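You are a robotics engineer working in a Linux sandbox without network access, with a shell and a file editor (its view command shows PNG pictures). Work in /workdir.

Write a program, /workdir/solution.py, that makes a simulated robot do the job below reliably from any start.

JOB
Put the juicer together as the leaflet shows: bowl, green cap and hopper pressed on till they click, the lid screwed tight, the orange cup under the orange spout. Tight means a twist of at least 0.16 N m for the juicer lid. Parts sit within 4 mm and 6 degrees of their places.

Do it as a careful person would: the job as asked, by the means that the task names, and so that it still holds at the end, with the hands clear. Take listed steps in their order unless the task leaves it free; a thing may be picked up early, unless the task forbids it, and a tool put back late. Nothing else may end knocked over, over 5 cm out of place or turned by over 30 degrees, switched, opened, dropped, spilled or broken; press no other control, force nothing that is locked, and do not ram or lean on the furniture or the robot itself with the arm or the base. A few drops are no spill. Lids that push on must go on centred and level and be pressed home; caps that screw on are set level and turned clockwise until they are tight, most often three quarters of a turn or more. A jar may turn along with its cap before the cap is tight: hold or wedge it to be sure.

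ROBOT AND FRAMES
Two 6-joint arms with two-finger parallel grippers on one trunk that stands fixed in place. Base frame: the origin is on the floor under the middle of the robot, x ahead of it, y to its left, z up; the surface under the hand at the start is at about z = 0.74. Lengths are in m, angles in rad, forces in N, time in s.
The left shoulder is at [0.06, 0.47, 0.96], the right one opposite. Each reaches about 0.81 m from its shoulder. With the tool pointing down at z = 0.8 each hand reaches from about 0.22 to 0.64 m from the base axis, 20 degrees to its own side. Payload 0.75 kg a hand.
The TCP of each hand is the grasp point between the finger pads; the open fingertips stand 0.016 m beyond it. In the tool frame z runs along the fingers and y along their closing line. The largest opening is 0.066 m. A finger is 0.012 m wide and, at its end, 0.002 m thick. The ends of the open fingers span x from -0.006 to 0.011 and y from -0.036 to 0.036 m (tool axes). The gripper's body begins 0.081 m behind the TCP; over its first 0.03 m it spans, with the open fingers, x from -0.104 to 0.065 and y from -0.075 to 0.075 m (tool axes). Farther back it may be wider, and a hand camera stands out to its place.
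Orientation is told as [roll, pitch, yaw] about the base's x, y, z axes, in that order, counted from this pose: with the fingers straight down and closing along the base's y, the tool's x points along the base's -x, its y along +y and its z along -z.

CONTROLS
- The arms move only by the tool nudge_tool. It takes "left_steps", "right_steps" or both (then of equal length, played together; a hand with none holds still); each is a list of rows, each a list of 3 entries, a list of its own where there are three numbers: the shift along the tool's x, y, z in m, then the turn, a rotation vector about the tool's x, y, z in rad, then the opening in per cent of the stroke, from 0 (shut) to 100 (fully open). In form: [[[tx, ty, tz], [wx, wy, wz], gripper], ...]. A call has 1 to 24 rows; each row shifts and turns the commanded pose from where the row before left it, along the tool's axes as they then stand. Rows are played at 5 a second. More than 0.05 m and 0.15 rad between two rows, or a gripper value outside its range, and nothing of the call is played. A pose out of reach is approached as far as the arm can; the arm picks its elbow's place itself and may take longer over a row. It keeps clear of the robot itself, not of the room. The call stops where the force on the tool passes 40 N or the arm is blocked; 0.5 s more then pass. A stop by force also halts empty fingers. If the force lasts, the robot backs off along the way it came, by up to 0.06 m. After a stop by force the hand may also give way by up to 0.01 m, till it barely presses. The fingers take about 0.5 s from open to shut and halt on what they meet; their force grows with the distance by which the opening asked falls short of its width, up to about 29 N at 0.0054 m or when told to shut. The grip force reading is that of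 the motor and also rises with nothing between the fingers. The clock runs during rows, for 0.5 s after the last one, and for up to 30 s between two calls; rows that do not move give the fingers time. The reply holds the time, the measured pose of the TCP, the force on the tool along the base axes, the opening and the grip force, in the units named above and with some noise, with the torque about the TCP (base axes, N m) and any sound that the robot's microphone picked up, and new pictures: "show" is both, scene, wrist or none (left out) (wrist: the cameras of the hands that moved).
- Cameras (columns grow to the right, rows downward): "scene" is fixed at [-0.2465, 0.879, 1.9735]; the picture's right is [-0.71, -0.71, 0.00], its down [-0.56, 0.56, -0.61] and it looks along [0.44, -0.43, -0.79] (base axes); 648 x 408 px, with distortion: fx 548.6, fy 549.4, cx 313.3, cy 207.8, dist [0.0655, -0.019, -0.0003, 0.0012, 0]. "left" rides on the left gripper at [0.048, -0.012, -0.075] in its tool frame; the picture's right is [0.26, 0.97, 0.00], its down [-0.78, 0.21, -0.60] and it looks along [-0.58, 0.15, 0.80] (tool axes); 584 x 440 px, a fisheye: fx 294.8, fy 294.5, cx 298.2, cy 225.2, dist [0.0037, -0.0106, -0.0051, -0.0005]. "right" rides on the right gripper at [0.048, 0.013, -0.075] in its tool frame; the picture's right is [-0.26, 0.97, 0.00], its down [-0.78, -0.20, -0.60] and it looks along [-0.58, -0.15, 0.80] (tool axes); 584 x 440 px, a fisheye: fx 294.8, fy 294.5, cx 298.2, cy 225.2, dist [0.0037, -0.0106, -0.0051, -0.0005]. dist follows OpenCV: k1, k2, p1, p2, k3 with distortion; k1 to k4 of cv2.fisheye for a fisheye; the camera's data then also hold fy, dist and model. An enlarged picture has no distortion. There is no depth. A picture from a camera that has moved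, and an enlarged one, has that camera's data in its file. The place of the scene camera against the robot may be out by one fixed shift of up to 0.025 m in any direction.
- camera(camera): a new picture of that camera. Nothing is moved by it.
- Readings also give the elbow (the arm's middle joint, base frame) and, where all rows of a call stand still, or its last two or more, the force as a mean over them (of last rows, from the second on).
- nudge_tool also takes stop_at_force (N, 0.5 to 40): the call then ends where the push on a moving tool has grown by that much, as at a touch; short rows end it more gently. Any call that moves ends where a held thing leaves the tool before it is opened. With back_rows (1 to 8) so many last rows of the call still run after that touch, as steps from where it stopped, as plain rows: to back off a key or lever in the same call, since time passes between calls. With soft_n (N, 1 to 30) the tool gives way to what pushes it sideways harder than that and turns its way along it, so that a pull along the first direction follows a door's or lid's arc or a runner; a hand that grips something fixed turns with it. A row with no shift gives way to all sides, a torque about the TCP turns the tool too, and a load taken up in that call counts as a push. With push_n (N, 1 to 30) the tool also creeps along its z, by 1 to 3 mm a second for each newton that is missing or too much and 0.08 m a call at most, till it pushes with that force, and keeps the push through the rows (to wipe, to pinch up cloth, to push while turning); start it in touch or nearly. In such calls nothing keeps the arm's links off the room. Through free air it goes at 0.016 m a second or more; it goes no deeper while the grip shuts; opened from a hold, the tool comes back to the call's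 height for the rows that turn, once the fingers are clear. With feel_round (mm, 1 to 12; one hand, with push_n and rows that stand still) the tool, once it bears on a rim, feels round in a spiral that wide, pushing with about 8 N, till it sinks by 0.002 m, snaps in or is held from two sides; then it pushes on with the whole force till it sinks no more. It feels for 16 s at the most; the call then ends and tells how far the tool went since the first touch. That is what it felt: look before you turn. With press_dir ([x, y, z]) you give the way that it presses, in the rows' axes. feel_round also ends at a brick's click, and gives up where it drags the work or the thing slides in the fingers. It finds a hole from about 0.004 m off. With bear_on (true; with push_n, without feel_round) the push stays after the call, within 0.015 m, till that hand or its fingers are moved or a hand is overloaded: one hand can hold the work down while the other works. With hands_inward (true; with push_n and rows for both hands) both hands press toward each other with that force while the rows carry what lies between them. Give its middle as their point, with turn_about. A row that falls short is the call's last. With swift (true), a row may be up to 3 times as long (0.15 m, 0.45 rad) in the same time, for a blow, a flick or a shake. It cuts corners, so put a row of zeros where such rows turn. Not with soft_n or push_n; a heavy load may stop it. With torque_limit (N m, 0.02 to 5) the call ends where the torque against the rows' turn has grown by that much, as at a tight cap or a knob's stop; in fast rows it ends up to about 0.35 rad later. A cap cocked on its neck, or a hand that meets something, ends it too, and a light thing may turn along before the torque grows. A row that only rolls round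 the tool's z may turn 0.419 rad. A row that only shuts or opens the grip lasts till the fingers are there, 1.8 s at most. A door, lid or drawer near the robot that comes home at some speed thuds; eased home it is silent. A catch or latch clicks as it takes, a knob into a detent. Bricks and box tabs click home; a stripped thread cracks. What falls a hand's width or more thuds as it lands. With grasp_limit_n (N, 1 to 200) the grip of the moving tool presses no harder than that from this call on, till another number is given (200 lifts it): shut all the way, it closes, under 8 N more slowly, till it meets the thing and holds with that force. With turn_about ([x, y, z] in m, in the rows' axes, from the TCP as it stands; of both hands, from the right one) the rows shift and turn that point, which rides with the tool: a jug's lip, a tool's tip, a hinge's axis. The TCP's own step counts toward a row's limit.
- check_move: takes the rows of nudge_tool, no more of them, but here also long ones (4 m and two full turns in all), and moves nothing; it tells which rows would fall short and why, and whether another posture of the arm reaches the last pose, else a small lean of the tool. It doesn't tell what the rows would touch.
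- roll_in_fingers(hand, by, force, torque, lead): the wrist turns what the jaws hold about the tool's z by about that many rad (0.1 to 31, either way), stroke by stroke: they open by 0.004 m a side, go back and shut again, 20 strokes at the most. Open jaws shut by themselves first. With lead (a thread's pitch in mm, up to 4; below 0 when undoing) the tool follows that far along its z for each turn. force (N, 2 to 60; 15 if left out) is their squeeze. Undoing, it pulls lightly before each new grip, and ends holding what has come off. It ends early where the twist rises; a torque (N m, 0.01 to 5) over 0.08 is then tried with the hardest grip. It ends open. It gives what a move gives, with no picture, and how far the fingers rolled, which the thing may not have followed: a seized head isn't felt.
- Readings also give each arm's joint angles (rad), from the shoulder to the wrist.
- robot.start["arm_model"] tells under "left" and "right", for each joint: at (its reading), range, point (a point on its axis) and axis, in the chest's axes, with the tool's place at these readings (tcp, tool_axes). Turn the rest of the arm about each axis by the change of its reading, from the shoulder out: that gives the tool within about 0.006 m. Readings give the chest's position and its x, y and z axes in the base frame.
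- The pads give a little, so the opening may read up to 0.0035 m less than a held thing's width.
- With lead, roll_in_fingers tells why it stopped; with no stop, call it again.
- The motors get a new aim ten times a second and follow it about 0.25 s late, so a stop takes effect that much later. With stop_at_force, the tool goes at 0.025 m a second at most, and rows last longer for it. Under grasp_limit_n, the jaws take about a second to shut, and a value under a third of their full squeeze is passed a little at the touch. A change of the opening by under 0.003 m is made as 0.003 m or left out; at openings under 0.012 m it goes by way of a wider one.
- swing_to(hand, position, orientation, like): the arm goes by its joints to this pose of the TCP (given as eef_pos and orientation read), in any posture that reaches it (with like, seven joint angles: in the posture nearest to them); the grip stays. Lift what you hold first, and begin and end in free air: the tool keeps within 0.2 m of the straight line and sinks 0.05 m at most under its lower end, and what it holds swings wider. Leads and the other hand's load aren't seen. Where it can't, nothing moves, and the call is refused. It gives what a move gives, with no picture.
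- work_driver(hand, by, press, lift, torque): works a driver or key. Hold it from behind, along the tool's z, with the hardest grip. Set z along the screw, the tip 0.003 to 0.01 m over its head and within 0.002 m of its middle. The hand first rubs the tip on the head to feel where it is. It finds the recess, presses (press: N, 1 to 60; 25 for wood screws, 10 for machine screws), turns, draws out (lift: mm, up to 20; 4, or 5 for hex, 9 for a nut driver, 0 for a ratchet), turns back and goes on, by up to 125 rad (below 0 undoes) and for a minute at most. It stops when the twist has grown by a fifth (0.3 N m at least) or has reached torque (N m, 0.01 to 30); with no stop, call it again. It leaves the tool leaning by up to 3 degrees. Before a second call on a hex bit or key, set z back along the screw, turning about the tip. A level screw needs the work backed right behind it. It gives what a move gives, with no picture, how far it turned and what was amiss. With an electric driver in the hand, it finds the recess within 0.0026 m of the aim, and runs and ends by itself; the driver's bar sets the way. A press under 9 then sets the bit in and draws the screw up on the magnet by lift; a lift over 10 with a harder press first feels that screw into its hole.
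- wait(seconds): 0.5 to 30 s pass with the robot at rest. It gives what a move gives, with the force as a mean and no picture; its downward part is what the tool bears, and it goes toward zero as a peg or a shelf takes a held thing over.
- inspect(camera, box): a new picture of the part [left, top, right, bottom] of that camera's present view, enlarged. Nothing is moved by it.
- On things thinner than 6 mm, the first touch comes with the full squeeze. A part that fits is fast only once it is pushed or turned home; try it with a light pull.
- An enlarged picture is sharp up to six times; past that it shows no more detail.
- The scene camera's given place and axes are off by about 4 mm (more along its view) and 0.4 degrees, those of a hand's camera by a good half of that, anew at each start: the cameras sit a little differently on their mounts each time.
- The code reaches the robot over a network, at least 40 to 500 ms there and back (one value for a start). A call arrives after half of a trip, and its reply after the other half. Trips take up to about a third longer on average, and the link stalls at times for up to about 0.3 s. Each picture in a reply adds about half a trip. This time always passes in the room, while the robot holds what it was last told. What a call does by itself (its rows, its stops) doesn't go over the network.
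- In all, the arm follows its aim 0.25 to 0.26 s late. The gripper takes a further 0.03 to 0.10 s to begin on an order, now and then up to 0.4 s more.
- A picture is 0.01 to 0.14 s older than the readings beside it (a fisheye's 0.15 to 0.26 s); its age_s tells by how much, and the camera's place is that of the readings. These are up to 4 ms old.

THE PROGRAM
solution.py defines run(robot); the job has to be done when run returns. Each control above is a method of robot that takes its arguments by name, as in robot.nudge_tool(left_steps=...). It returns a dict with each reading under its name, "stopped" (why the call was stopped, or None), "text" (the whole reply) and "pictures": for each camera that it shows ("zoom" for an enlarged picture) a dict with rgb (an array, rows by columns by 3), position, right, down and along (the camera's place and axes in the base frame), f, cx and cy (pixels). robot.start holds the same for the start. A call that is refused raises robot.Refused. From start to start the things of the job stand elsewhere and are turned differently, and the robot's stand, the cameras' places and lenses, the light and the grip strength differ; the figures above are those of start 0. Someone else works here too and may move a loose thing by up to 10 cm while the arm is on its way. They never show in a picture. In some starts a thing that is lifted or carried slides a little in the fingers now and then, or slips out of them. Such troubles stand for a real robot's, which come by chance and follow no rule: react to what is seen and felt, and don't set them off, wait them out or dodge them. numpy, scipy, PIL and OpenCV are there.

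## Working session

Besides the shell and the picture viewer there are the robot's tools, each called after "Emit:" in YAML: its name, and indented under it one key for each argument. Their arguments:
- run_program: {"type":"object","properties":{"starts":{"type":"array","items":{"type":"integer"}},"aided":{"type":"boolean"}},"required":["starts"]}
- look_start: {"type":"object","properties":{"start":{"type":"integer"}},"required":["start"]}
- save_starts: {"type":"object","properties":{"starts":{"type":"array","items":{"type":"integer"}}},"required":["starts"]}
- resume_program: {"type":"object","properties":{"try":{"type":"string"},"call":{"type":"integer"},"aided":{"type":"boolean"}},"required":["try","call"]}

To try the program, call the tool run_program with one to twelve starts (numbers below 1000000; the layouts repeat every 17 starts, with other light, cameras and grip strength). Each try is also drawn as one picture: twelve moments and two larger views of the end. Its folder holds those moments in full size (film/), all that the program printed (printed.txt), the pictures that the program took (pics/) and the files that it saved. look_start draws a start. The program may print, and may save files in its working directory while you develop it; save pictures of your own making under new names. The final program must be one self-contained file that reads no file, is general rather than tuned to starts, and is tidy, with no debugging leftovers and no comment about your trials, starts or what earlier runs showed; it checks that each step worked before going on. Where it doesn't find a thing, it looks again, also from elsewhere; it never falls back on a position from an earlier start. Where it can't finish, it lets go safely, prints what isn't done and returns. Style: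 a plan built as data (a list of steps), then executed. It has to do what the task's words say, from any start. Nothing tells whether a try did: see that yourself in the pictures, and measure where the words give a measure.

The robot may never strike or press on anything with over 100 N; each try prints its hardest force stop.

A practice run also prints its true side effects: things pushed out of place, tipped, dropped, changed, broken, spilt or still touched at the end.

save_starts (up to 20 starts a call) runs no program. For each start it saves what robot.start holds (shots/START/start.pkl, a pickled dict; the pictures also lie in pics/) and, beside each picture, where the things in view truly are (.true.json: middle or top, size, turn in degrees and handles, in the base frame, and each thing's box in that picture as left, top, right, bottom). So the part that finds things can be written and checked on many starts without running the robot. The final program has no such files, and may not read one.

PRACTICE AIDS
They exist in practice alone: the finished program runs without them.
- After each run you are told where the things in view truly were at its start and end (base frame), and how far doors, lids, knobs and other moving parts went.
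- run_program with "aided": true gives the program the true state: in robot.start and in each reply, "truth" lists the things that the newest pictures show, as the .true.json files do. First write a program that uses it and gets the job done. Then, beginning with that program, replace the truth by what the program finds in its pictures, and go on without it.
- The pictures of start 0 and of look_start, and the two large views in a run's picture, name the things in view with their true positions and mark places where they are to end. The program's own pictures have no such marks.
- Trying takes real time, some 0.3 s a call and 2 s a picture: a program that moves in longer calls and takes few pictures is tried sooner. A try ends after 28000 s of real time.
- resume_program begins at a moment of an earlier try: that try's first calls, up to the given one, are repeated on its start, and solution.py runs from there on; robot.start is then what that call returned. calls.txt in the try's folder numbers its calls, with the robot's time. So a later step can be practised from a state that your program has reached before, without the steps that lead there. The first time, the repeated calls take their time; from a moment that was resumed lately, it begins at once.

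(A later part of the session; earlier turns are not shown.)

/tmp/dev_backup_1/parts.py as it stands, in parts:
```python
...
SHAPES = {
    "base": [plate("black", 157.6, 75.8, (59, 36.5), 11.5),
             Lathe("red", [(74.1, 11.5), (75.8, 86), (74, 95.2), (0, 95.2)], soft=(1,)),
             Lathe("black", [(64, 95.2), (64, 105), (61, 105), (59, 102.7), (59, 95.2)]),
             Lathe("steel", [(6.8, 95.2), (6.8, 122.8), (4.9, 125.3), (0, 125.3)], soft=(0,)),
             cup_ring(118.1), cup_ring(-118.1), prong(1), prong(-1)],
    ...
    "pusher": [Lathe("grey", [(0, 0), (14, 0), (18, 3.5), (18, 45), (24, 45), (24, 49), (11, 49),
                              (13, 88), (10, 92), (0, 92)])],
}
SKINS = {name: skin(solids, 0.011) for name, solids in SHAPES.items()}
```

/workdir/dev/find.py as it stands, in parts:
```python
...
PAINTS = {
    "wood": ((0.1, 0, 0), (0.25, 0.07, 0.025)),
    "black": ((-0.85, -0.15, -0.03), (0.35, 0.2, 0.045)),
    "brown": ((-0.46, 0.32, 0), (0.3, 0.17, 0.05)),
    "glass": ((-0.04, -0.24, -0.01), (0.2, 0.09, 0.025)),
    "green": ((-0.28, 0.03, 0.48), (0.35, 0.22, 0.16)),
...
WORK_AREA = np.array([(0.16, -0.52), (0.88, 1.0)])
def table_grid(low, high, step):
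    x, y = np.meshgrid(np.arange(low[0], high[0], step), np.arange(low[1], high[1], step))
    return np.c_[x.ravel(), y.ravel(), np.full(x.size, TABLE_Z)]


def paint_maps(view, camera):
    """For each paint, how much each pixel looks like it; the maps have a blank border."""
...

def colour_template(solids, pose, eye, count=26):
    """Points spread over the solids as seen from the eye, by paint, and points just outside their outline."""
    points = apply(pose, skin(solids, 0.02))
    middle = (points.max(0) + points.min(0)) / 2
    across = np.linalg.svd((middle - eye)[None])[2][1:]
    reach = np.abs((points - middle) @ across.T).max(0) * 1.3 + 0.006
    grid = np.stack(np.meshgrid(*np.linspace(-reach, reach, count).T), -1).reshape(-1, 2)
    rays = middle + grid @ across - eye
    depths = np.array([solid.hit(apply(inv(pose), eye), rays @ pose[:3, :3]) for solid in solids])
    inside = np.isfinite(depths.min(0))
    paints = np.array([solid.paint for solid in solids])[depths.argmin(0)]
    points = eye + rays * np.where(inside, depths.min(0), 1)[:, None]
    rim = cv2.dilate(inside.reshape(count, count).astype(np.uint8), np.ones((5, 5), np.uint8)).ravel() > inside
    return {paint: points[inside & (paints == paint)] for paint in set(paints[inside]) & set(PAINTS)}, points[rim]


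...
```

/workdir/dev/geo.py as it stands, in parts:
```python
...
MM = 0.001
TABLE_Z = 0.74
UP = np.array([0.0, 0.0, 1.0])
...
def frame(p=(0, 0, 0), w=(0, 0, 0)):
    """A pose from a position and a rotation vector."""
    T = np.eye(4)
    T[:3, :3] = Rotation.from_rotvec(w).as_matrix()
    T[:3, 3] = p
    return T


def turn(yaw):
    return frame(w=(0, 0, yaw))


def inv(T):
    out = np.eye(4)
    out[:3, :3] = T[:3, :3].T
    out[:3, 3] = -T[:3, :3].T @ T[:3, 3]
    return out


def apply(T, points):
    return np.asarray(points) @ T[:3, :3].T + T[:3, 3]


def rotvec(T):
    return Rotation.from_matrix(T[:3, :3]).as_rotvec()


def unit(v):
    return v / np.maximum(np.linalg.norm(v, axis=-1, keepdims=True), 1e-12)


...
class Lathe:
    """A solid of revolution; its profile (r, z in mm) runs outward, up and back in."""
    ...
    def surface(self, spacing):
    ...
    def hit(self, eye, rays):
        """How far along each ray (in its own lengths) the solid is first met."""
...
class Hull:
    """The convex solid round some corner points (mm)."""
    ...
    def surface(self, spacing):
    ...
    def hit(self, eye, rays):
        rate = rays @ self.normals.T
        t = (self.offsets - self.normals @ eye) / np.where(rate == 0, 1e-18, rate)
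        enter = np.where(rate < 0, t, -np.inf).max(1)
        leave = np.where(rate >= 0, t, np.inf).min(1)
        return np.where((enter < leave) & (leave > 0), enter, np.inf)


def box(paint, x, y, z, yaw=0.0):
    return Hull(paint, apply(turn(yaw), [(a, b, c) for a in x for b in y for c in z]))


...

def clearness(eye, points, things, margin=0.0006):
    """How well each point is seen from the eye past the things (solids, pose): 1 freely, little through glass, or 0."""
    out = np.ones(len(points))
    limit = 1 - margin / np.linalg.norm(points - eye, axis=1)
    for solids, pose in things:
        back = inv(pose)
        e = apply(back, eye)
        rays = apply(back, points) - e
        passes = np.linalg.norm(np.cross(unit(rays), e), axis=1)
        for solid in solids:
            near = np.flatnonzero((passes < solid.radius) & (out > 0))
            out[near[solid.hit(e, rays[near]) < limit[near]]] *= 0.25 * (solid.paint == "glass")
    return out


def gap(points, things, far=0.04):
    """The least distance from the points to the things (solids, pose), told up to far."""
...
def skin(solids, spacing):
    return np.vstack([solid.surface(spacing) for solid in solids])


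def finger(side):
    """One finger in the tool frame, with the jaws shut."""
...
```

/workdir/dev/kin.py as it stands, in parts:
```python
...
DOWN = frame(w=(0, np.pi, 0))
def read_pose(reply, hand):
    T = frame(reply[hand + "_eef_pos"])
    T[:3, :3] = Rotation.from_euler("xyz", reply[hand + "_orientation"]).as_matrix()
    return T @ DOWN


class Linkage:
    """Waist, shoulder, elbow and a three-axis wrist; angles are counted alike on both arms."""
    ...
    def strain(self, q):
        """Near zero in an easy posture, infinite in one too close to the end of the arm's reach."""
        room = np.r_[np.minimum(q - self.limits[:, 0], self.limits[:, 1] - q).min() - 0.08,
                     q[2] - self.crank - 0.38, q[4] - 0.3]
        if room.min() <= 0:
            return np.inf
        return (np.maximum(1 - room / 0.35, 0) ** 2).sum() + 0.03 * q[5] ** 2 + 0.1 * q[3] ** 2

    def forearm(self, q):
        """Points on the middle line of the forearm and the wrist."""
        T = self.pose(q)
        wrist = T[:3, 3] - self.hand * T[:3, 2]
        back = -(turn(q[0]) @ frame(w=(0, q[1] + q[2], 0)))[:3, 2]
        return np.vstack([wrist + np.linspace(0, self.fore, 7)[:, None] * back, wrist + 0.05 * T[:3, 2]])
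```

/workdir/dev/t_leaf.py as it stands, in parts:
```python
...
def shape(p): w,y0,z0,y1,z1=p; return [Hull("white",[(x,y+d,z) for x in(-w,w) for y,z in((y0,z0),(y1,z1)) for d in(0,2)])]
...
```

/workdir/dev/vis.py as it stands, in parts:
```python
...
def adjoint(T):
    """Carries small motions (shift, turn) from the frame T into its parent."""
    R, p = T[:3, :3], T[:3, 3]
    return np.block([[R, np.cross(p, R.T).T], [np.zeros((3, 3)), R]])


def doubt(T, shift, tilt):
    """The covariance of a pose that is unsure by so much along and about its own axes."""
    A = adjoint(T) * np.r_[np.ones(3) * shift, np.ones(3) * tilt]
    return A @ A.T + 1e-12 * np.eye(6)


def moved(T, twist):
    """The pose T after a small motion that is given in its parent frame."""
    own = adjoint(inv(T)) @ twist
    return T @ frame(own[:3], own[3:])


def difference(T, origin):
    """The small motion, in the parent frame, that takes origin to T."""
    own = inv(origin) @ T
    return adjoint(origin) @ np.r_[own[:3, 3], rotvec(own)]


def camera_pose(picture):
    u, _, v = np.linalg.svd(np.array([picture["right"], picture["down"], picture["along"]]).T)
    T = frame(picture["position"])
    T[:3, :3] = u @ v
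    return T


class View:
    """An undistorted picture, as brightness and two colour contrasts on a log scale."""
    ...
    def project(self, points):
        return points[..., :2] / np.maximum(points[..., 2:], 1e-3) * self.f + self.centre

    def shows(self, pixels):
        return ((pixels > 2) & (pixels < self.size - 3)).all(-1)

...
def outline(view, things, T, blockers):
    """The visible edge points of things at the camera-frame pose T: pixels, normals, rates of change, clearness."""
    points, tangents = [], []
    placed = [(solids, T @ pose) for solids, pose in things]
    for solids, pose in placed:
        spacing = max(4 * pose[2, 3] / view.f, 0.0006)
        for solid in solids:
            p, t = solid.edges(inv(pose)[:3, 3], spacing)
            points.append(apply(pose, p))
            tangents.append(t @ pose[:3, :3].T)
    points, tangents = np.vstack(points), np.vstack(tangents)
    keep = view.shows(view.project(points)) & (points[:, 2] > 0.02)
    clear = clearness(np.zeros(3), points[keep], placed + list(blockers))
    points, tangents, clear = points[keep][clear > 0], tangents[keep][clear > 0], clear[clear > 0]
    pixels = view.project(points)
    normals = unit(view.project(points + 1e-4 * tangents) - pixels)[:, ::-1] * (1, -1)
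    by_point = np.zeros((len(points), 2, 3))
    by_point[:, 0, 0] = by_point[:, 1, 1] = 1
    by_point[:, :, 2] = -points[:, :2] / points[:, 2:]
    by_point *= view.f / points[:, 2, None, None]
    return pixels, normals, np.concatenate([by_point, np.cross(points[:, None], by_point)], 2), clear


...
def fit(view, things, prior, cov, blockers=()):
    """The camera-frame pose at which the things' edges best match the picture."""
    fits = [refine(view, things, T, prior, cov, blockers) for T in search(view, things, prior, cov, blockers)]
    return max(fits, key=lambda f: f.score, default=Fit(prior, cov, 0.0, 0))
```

```bash
cd /workdir/dev; python3 - <<'EOF'
s=open('parts.py').read()
s=s.replace('''                              (13, 88), (10, 92), (0, 92)])],
}''','''                              (13, 88), (10, 92), (0, 92)])],
    "leaflet": [Hull("white", [(x, y + d, z) for x in (-210, 210) for y, z in ((-97, 4), (54, 264)) for d in (0, 2)])],
}
ROUND = set(SHAPES) - {"base", "bowl", "leaflet"}''')
open('parts.py','w').write(s)

s=open('kin.py').read()
i=s.index('    def forearm(self, q):')
s=s[:i]+'''    def limb(self, q):
        """Points on the middle line of the arm, from the shoulder to the wrist and half way on to the TCP."""
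        T = self.pose(q)
        wrist = T[:3, 3] - self.hand * T[:3, 2]
        elbow = wrist - self.fore * (turn(q[0]) @ frame(w=(0, q[1] + q[2], 0)))[:3, 2]
        return np.vstack([np.linspace(self.shoulder, elbow, 6, endpoint=False), np.linspace(elbow, wrist, 7),
                          wrist + 0.05 * T[:3, 2], wrist + 0.1 * T[:3, 2]])
'''
open('kin.py','w').write(s)

s=open('find.py').read()
i=s.index('def colour_template')
s=s[:i]+'''def colour_template(things, eye, count=26):
    """Points spread over the things as seen from the eye, by paint, and points just outside their outline."""
    points = np.vstack([apply(pose, skin(solids, 0.02)) for solids, pose in things])
    middle = (points.max(0) + points.min(0)) / 2
    across = np.linalg.svd((middle - eye)[None])[2][1:]
    reach = np.abs((points - middle) @ across.T).max(0) * 1.3 + 0.006
    rays = middle + np.stack(np.meshgrid(*np.linspace(-reach, reach, count).T), -1).reshape(-1, 2) @ across - eye
    depths = np.array([solid.hit(apply(inv(pose), eye), rays @ pose[:3, :3]) for solids, pose in things for solid in solids])
    inside = np.isfinite(depths.min(0))
    paints = np.array([solid.paint for solids, _ in things for solid in solids])[depths.argmin(0)]
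    points = eye + rays * np.where(inside, depths.min(0), 1)[:, None]
    rim = cv2.dilate(inside.reshape(count, count).astype(np.uint8), np.ones((5, 5), np.uint8)).ravel() > inside
    return {paint: points[inside & (paints == paint)] for paint in set(paints[inside]) & set(PAINTS)}, points[rim]


def colour_scores(view, camera, maps, things, shifts):
    """How well the colours suit the things after each of some short shifts along the table."""
    def pixels(points):
        return view.project(apply(inv(camera), points))

    def share(paint, points):
        at = (pixels(points[::1 + len(points) // 60]) + offsets[:, None] + 1.5).astype(int)
        return maps[paint][at[..., 1].clip(0, view.size[1] + 1), at[..., 0].clip(0, view.size[0] + 1)].mean(1)
    inside, rim = colour_template(things, camera[:3, 3])
    offsets = pixels(rim.mean(0) + shifts) - pixels(rim.mean(0))
    weights = {paint: np.sqrt(len(points)) for paint, points in inside.items()}
    total = sum(weights[paint] * share(paint, points) * (1 - share(paint, rim)) for paint, points in inside.items())
    return total / sum(weights.values())


def likely_places(view, camera, maps, things, stances):
    """Poses on the table, in any of the stances, at which the things suit the colours: the best first, with scores."""
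    step = np.clip(max(solid.radius for solid in things[0][0]) / 12, 0.004, 0.012)
    found = []
    for corner in table_grid(*WORK_AREA, 0.19):
        places = table_grid(corner[:2], np.minimum(corner[:2] + 0.19, WORK_AREA[1]), step)
        places = places[view.shows(view.project(apply(inv(camera), places)))]
        for stance in stances if len(places) else []:
            middle = places.mean(0)
            scores = colour_scores(view, camera, maps, placed(things, frame(middle) @ stance), places - middle)
            found += [(scores[k], frame(places[k]) @ stance) for k in np.argsort(-scores)[:40:3]]
    return sorted(found, key=lambda item: -item[0])
'''
open('find.py','w').write(s)

s=open('geo.py').read()
s=s.replace('''def clearness(''','''def placed(things, T):
    """The things (solids, pose), carried from the frame T into its parent."""
    return [(solids, T @ pose) for solids, pose in things]


def clearness(''')
open('geo.py','w').write(s)
s=open('vis.py').read()
s=s.replace('''    placed = [(solids, T @ pose) for solids, pose in things]
    for solids, pose in placed:''','''    things = placed(things, T)
    for solids, pose in things:''').replace('placed + list(blockers)','things + list(blockers)')
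s=s.replace('''def moved(T, twist):''','''def carried(cov, T):
    """A covariance of small motions, carried from the frame T into its parent."""
    return adjoint(T) @ cov @ adjoint(T).T


def moved(T, twist):''')
open('vis.py','w').write(s)
EOF
cat > arm.py <<'EOF'
from kin import *


# ----------------------------------------------------------------------- arms

STROKE = 0.066
GOOD = 0.3
FINGERS = {side: finger(side) for side in (-1, 1)}
FINGER_SKINS = {side: np.vstack([skin(solids, 0.009), solids[0].corners]) for side, solids in FINGERS.items()}
HAND_SKIN = np.vstack([np.vstack([solid.surface(0.016), solid.corners]) for solid in (
    box("black", (-20, 20), (-77, 77), (-101, -75)), box("black", (-105, -20), (-25, 25), (-140, -92)),
    box("black", (20, 70), (-32, 32), (-100, -72)))])

# How far each joint's command has to lead before the joint follows (rad), and the arm's stiffness (N/m).
FRICTION = np.array([0.002, 0.015, 0.007, 0.0022, 0.0035, 0.0026])
STIFFNESS = 2200


class Trouble(Exception):
    """A step did not go as it should."""


def between(a, b, step, swing):
    """Poses along the straight way from a (left out) to b."""
    w = rotvec(inv(a) @ b)
    n = max(1, int(np.ceil(max(np.linalg.norm(b[:3, 3] - a[:3, 3]) / step, np.linalg.norm(w) / swing))))
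    return [frame((b[:3, 3] - a[:3, 3]) * s) @ a @ frame(w=w * s) for s in np.arange(1, n + 1) / n]


def raised(T, height):
    return frame(UP * height) @ T


def backed(T, distance):
    return T @ frame((0, 0, -distance))


def enlarge(robot, camera, points, least):
    """An enlarged picture of the points, which are given in the camera's frame."""
    lens = robot.start["pictures"][camera]
    size = np.array(lens["rgb"].shape[1::-1])
    angle = np.arctan2(np.hypot(points[:, 0], points[:, 1]), points[:, 2])
    if lens["model"] == "fisheye":
        radius, low, high = angle, size / 2 - 215, size / 2 + 215
    else:
        slope = np.tan(np.minimum(angle, 0.9))
        radius, low, high = slope * (1 + lens["dist"][0] * slope ** 2), np.zeros(2), size
    pixels = unit(points[:, :2]) * radius[:, None] * lens["f"] + (lens["cx"], lens["cy"])
    middle, half = (pixels.max(0) + pixels.min(0)) / 2, np.maximum(np.ptp(pixels, axis=0), least) / 2
    corners = np.r_[np.clip(middle - half, low, high - least), np.clip(middle + half, low + least, high)]
    return View(robot.inspect(camera=camera, box=corners.astype(int).tolist())["pictures"]["zoom"])


class Scene:
    """The fixed camera."""

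    def __init__(self, robot):
        self.robot = robot
        self.camera = camera_pose(robot.start["pictures"]["scene"])
        self.slack = 0.015

    @property
    def unsure(self):
        return doubt(self.camera, (0.001, 0.001, self.slack), 0.002)

    def look(self, points):
        return enlarge(self.robot, "scene", apply(inv(self.camera), points), 70)

    def blockers(self):
        return []


class Arm:
    """One arm: where its tool truly is, what its camera sees, and moves that allow for its soft joints."""

    def __init__(self, robot, hand):
        self.robot, self.hand = robot, hand
        self.linkage = Linkage(robot.start, hand)
        self.mount = inv(read_pose(robot.start, hand)) @ camera_pose(robot.start["pictures"][hand])
        self.calibrated = False
        self.reply = robot.start
        self.heard = []
        self.opening = STROKE
        self.lead, self.heading = np.zeros(6), np.zeros(6)
        self.shift, self.skew, self.fixed_at = np.zeros(3), np.eye(3), None
        self.load, self.hold = None, None

    # Where the tool is.

    @property
    def angles(self):
        mirror = -1 if self.hand == "left" else 1
        read = np.delete(self.reply[self.hand + "_joint angles"], 2) * [mirror, 1, 1, mirror, 1, mirror]
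        exact = self.linkage.angles(read_pose(self.reply, self.hand))
        return exact if np.abs(exact - read).max() < 0.02 else read

    @property
    def pose(self):
        return self.true(read_pose(self.reply, self.hand))

    @property
    def camera(self):
        return self.pose @ self.mount

    @property
    def width(self):
        return self.reply[self.hand + "_gripper_width"]

    @property
    def unsure(self):
        """The doubt about the tool's pose, which grows with the way since a picture last fixed it."""
        way = 3 if self.fixed_at is None else min(np.linalg.norm(self.angles - self.fixed_at), 1.3)
        return doubt(backed(self.pose, 0.03), 0.0015 + 0.003 * way, 0.006 + 0.018 * way)

    def waist(self, read):
        x, y, _ = backed(read, self.linkage.hand)[:3, 3] - self.linkage.shoulder
        return turn(np.arctan2(y, x))[:3, :3]

    def true(self, read):
        """The tool's pose for a pose that is read; the error of the readings swings round with the waist."""
        R = self.waist(read)
        T = frame(R @ self.shift) @ read
        T[:3, :3] = R @ self.skew @ R.T @ T[:3, :3]
        return T

    def solve(self, T):
        """The joint readings at which the tool truly has the pose T."""
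        read = T
        for _ in range(3):
            R = self.waist(read)
            read = frame(-R @ self.shift) @ T
            read[:3, :3] = R @ self.skew.T @ R.T @ T[:3, :3]
        return self.linkage.angles(read)

    def correct(self, T):
        """Takes T as the true pose of the tool."""
        read = read_pose(self.reply, self.hand)
        R = self.waist(read)
        self.shift, self.skew = R.T @ (T[:3, 3] - read[:3, 3]), R.T @ T[:3, :3] @ read[:3, :3].T @ R
        self.fixed_at = self.angles

    # What its camera sees.

    def look(self, points):
        return enlarge(self.robot, self.hand, apply(inv(self.camera), points), 100)

    def fingers(self):
        return [(solids, frame((0, side * self.width / 2, 0))) for side, solids in FINGERS.items()]

    def blockers(self):
        """The fingers and their load, in the camera's frame."""
        return placed(self.fingers() + ([(SHAPES[self.load], self.hold)] if self.load else []), inv(self.mount))

    def calibrate(self):
        """Finds the camera's true place on the hand from where it sees the empty fingertips."""
        tips = [(solids[:1], pose) for solids, pose in self.fingers()]
        view = self.look(apply(self.pose, [(x, side * (self.width / 2 + 0.014), z) for side in (-1, 1)
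                                           for x, z in ((0.016, 0.02), (-0.012, -0.008))]))
        found = fit(view, tips, inv(self.mount), doubt(np.eye(4), 0.0025, 0.002))
        if found.score > 0.4:
            self.mount, self.calibrated = inv(found.pose), True

    def check_hold(self, shift=0.002, tilt=0.05):
        """Finds how the load lies in the fingers; tells whether it was seen there."""
        eye, skin_points = inv(self.mount), apply(self.hold, SKINS[self.load])
        spread = 0.004 + 2 * shift
        view = self.look(apply(self.pose, np.vstack([skin_points + (x, x, 0) for x in (-spread, spread)])))
        cov = doubt(eye @ frame((0, 0, 0.01)), shift, tilt)
        found = fit(view, [(SHAPES[self.load], np.eye(4))], eye @ self.hold, cov, placed(self.fingers(), eye))
        if found.score >= GOOD:
            self.hold = self.mount @ found.pose
        return found.score >= GOOD

    # How it moves.

    def body(self, opening):
        """Points on the hand and on its load, in the tool's frame."""
        points = [HAND_SKIN] + [p + (0, side * opening / 2, 0) for side, p in FINGER_SKINS.items()]
        return np.vstack(points + ([apply(self.hold, SKINS[self.load])] if self.load else []))

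    def clearance(self, q, things, body):
        """The least distance from the arm at q, with the points body on its tool, to the things."""
        return min(gap(apply(self.true(self.linkage.pose(q)), body), things),
                   gap(self.linkage.limb(q)[6:-1], things, 0.09) - 0.05)

    def row(self, step=np.eye(4)):
        return [step[:3, 3].tolist(), rotvec(step).tolist(), round(100 * self.opening / STROKE, 1)]

    def nudge(self, rows, **options):
        """Plays the rows; tells why they were stopped, if they were."""
        self.reply = self.robot.nudge_tool(**{self.hand + "_steps": rows}, **options)
        self.heard += [sound for sound in ("snap", "pop") if sound in str(self.reply.get("heard"))]
        return self.reply["stopped"]

    def play(self, path, step, **options):
        """Runs through a list of joint readings, each command leading by the joint's friction."""
        start = at = self.angles
        aim, heading = start + self.lead, self.heading
        last, rows = self.linkage.pose(aim), []
        for q in path:
            moves = np.abs(q - at) > 0.0009
            heading = np.where(moves, np.sign(q - at), heading)
            aim, at = np.where(moves, q + heading * FRICTION, aim), np.where(moves, q, at)
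            for T in between(last, self.linkage.pose(aim), step, 0.145):
                rows.append(self.row(inv(last) @ T))
                last = T
        rows.append(self.row())
        for chunk in np.array_split(np.arange(len(rows)), -(-len(rows) // 24)):
            if self.nudge([rows[k] for k in chunk], **options):
                self.lead, self.heading = np.zeros(6), np.zeros(6)
                raise Trouble("the %s arm was stopped: %s" % (self.hand, self.reply["stopped"]))
        now = self.angles
        went = (np.abs(now - start) > 0.002) & (np.abs(aim - now) > 0.3 * FRICTION) | (np.abs(at - start) > 0.1)
        self.lead = np.where(went, heading * FRICTION, np.clip(aim - now, -2 * FRICTION, 2 * FRICTION))
        self.heading = heading

    def straight(self, a, b, step):
        return [self.solve(T) for T in between(a, b, step, 0.1)]

    def line(self, T, step=0.02, **options):
        self.play(self.straight(self.pose, T, step), 1.5 * step, **options)

    def settle(self, T, within=0.0007):
        """Moves the tool to T and corrects what friction leaves over."""
        for _ in range(4):
            self.line(T)
            if np.linalg.norm((self.pose[:3, 3] - T[:3, 3]) * (1, 1, 0.3)) < within:
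                break

    def sweep(self, a, b):
        """Joint readings at even steps along the straight joint move from a (left out) to b."""
        poses = [self.linkage.pose(q) for q in np.linspace(a, b, 7)]
        steps = [inv(P) @ Q for P, Q in zip(poses, poses[1:])]
        n = int(6 * max(max(np.linalg.norm(S[:3, 3]) / 0.04, np.linalg.norm(rotvec(S)) / 0.13) for S in steps)) + 1
        return list(np.linspace(a, b, n + 1)[1:])

    def above(self, q, height):
        """Joint readings on the way up from q until the tool is at that height, drawn in as far as reach demands."""
        T, path = self.linkage.pose(q), [q]
        inward = -0.01 * np.array([np.cos(q[0]), np.sin(q[0]), 0])
        while T[2, 3] < height - 0.003:
            T = raised(T, min(height - T[2, 3], 0.035))
            for _ in range(8):
                higher = self.linkage.angles(T)
                if self.linkage.strain(np.r_[higher[:5], 0]) < np.inf and np.abs(higher - path[-1]).max() < 1:
                    break
                T = frame(inward) @ T
            else:
                break
            path.append(higher)
        return path

    def travel(self, goal, things, floor):
        """Goes to the joint readings goal: up, across with hand and load over the height floor, and down."""
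        here, body = self.angles, self.body(max(self.opening, self.width))
        ends = [self.linkage.pose(q) for q in (here, goal)]
        wanted = 0.8 * min(self.clearance(q, things, body) for q in (here, goal)) - 0.001
        hang = max(T[2, 3] - apply(T, body)[:, 2].min() for T in ends)
        heights = [0] * int(np.linalg.norm(ends[0][:2, 3] - ends[1][:2, 3]) < 0.05)
        ways = []
        for height in heights + list(floor + hang + np.arange(0, 0.3, 0.04)):
            up, down = self.above(here, height), self.above(goal, height)
            path = up[1:] + self.sweep(up[-1], down[-1]) + down[-2::-1]
            ways.append((min(self.clearance(q, things, body) for q in path), path))
            if ways[-1][0] >= wanted:
                break
        room, path = max(ways, key=lambda way: way[0])
        if room < min(wanted, 0.006):
            raise Trouble("there is no free way for the %s arm" % self.hand)
        self.play(path, 0.049)

    def push(self, force, rows, **options):
        """Creeps straight down until the tool presses with that force."""
        stopped = self.nudge([self.row()] * rows, push_n=force, press_dir=(-self.pose[2, :3]).tolist(), **options)
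        self.take_up_strain()
        return stopped

    def take_up_strain(self):
        """Notes that the command lies beyond the tool by as much as the tool presses down."""
        depth = max(self.reply[self.hand + "_wrist_force"][2] - 3, 0) / STIFFNESS
        self.lead = self.heading * FRICTION + self.solve(raised(self.pose, -depth)) - self.solve(self.pose)

    def grip(self, opening, **options):
        self.opening = opening
        self.nudge([self.row()] * 2, **options)
EOF
cat > bench.py <<'EOF'
from arm import *


# ---------------------------------------------------------------------- bench

PLATFORM_X = 0.2
ROOM = [([box("wood", (0, 1200), (-1200, 1500), (700, 740)),
          box("black", (-300, PLATFORM_X / MM), (-620, 620), (740, 835))]
         + [Lathe("black", [(0, 835), (95, 835), (95, 900), (55, 900), (55, 1000), (0, 1000)], (60, y))
            for y in (-470, 470)], np.eye(4))]
TURNS = np.radians(np.arange(0, 360, 15))

# Places over which a hand looks for what the scene camera doesn't show.
LOOKOUTS = [("left", 0.42, 0.3), ("right", 0.42, -0.1), ("left", 0.42, 0.65), ("right", 0.42, -0.35), ("left", 0.36, 0.05)]


class Bench:
    """Where everything is, as far as the cameras have told."""

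    def __init__(self, robot):
        self.scene, self.left, self.right = Scene(robot), Arm(robot, "left"), Arm(robot, "right")
        self.poses = {}
        self.fitted = {"base": np.eye(4)}
        self.missing = list(SHAPES)
        self.sighted = set()
        self.area = None

    # What stands where.

    def group(self, name):
        """A part, or the base with all that is fitted to it, in its own frame."""
        return [(SHAPES[part], seat) for part, seat in (self.fitted if name == "base" else {name: np.eye(4)}).items()]

    def points(self, name, pose):
        parts = self.fitted if name == "base" else {name: np.eye(4)}
        return np.vstack([apply(pose @ seat, SKINS[part]) for part, seat in parts.items()])

    def things(self, *but):
        return [thing for name, pose in self.poses.items() if name not in but for thing in placed(self.group(name), pose)]

    def obstacles(self, *but):
        return self.things(*but) + ROOM

    def top(self):
        """The height of the juicer so far."""
        return self.points("base", np.eye(4))[:, 2].max()

    def lose(self, name):
        if name not in self.missing:
            self.missing.append(name)
        return Trouble("the %s is not where it was" % name)

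    # Moving about.

    def travel(self, arm, goal):
        arm.travel(goal, self.obstacles(), TABLE_Z + max(self.top() + 0.02, 0.3 * ("base" in self.missing)))

    def hover(self, arm, x, y, height):
        """Brings the hand, pointing down, as nearly over that place as it reaches."""
        way = np.array([x, y]) - arm.linkage.shoulder[:2]
        tool = frame((*(arm.linkage.shoulder[:2] + unit(way) * min(np.linalg.norm(way), 0.5)), 0.9),
                     (0, 0, np.arctan2(way[1], way[0]))) @ DOWN
        self.travel(arm, arm.above(arm.solve(tool), height)[-1])

    def park(self, arm, choice=0):
        """Folds an arm away, to the side on which it hides least from the scene camera, or to the other."""
        eye = self.scene.camera[:3, 3]
        rays = unit(table_grid((0.22, -0.42), (0.68, 0.8), 0.04) - eye)
        lean = np.eye(4) if arm.load is None else turn(-arm.angles[0]) @ frame(-arm.pose[:3, 3]) @ arm.pose @ DOWN
        parks = []
        for waist in (-1.55, 1.55):
            tool = frame((*arm.linkage.shoulder[:2], 1.1), (0, 0, waist)) @ frame((0.25, 0, 0)) @ lean @ DOWN
            q = arm.linkage.angles(tool)
            hidden = np.linalg.norm(np.cross(rays[:, None], arm.linkage.limb(q) - eye), axis=2).min(1) < 0.08
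            parks.append((hidden.mean() + 0.03 * (waist * arm.linkage.shoulder[1] > 0), waist, q))
        goal = sorted(parks)[choice][2]
        if np.abs(goal - arm.angles).max() > 0.15:
            self.travel(arm, goal)

    # Looking.

    def match(self, eye, name, pose, own, view=None):
        """Fits a thing, expected at pose with the doubt own, to a picture from the eye."""
        back = inv(eye.camera)
        if view is None:
            points = self.points(name, pose)[::5]
            spread = 0.008 + 2 * np.sqrt(carried(own + eye.unsure, inv(pose))[:2, :2].trace() / 2)
            view = eye.look(np.vstack([points + (x, y, 0) for x in (-spread, spread) for y in (-spread, spread)]))
        blockers = eye.blockers() + placed(self.things(name, *self.missing), back)
        return fit(view, self.group(name), back @ pose, carried(eye.unsure + own, back), blockers), view

    def explain(self, eye, pose, own, found):
        """The pose on the table that best accounts for a fit, given the doubts about the thing and the eye."""
        twist = own @ np.linalg.solve(own + eye.unsure, difference(eye.camera @ found.pose, pose))
        shift = carried(np.diag(twist), np.eye(4)).diagonal()
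        middle = pose[:3, 3] + shift[:3] + np.cross(shift[3:], pose[:3, 3])
        return frame((*middle[:2], pose[2, 3]), (0, 0, twist[5])) @ frame(-pose[:3, 3]) @ pose

    def table_doubt(self, name, pose, shift, yaw):
        return doubt(frame(pose[:3, 3]), (shift, shift, 0), (0, 0, 0 if name in ROUND and pose[2, 2] > 0.9 else yaw))

    def sight(self, arm, name, shift=0.001, yaw=0.01):
        """Finds a thing with the hand's camera, and from it the hand's true pose; gives the picture, or None."""
        pose = self.poses[name]
        own = self.table_doubt(name, pose, shift, yaw)
        found, view = self.match(arm, name, pose, own)
        if found.score < GOOD:
            return None
        self.poses[name] = self.explain(arm, pose, own, found)
        arm.correct(self.poses[name] @ inv(found.pose) @ inv(arm.mount))
        error = self.poses[name][:3, 3] - pose[:3, 3]
        if name not in self.sighted and np.linalg.norm(error) < 0.03:
            for other in set(self.poses) - self.sighted - {name}:
                share = np.exp(-np.sum((self.poses[other] - pose)[:2, 3] ** 2) / 0.3 ** 2)
                self.poses[other] = frame(error * share) @ self.poses[other]
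        self.sighted.add(name)
        return view

    def scan(self, eye):
        """Looks over the table for what is missing: by colour first, then by shape in a close view."""
        view = eye.look(np.vstack([table_grid(*WORK_AREA, 0.1) + UP * z for z in (0, 0.15)]))
        maps = paint_maps(view, eye.camera)
        for name in list(self.missing):
            stances = [np.eye(4)] if name in ROUND else [turn(a) for a in TURNS]
            known, tried = self.things(*self.missing), []
            for colour, pose in likely_places(view, eye.camera, maps, self.group(name), stances):
                if colour < 0.25 or len(tried) == 6 or any(item[0] > colour * 0.7 for item in tried):
                    break
                fresh = all(np.abs(difference(inv(item[1]) @ pose, np.eye(4)) / np.repeat([0.025, 0.5], 3)).max() > 1
                            for item in tried)
                if fresh and gap(self.points(name, pose)[::3], known) > -0.002:
                    own = self.table_doubt(name, pose, 0.007, 0.13)
                    found, _ = self.match(eye, name, pose, own)
                    tried.append((colour * found.score, pose, own, found))
            _, pose, own, found = max(tried, key=lambda item: item[0], default=(0, 0, 0, None))
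            if found and found.score > 0.4:
                self.poses[name] = self.explain(eye, pose, own, found)
                self.missing.remove(name)
                self.sighted.discard(name)
EOF
echo
```

```text
(no output)
```

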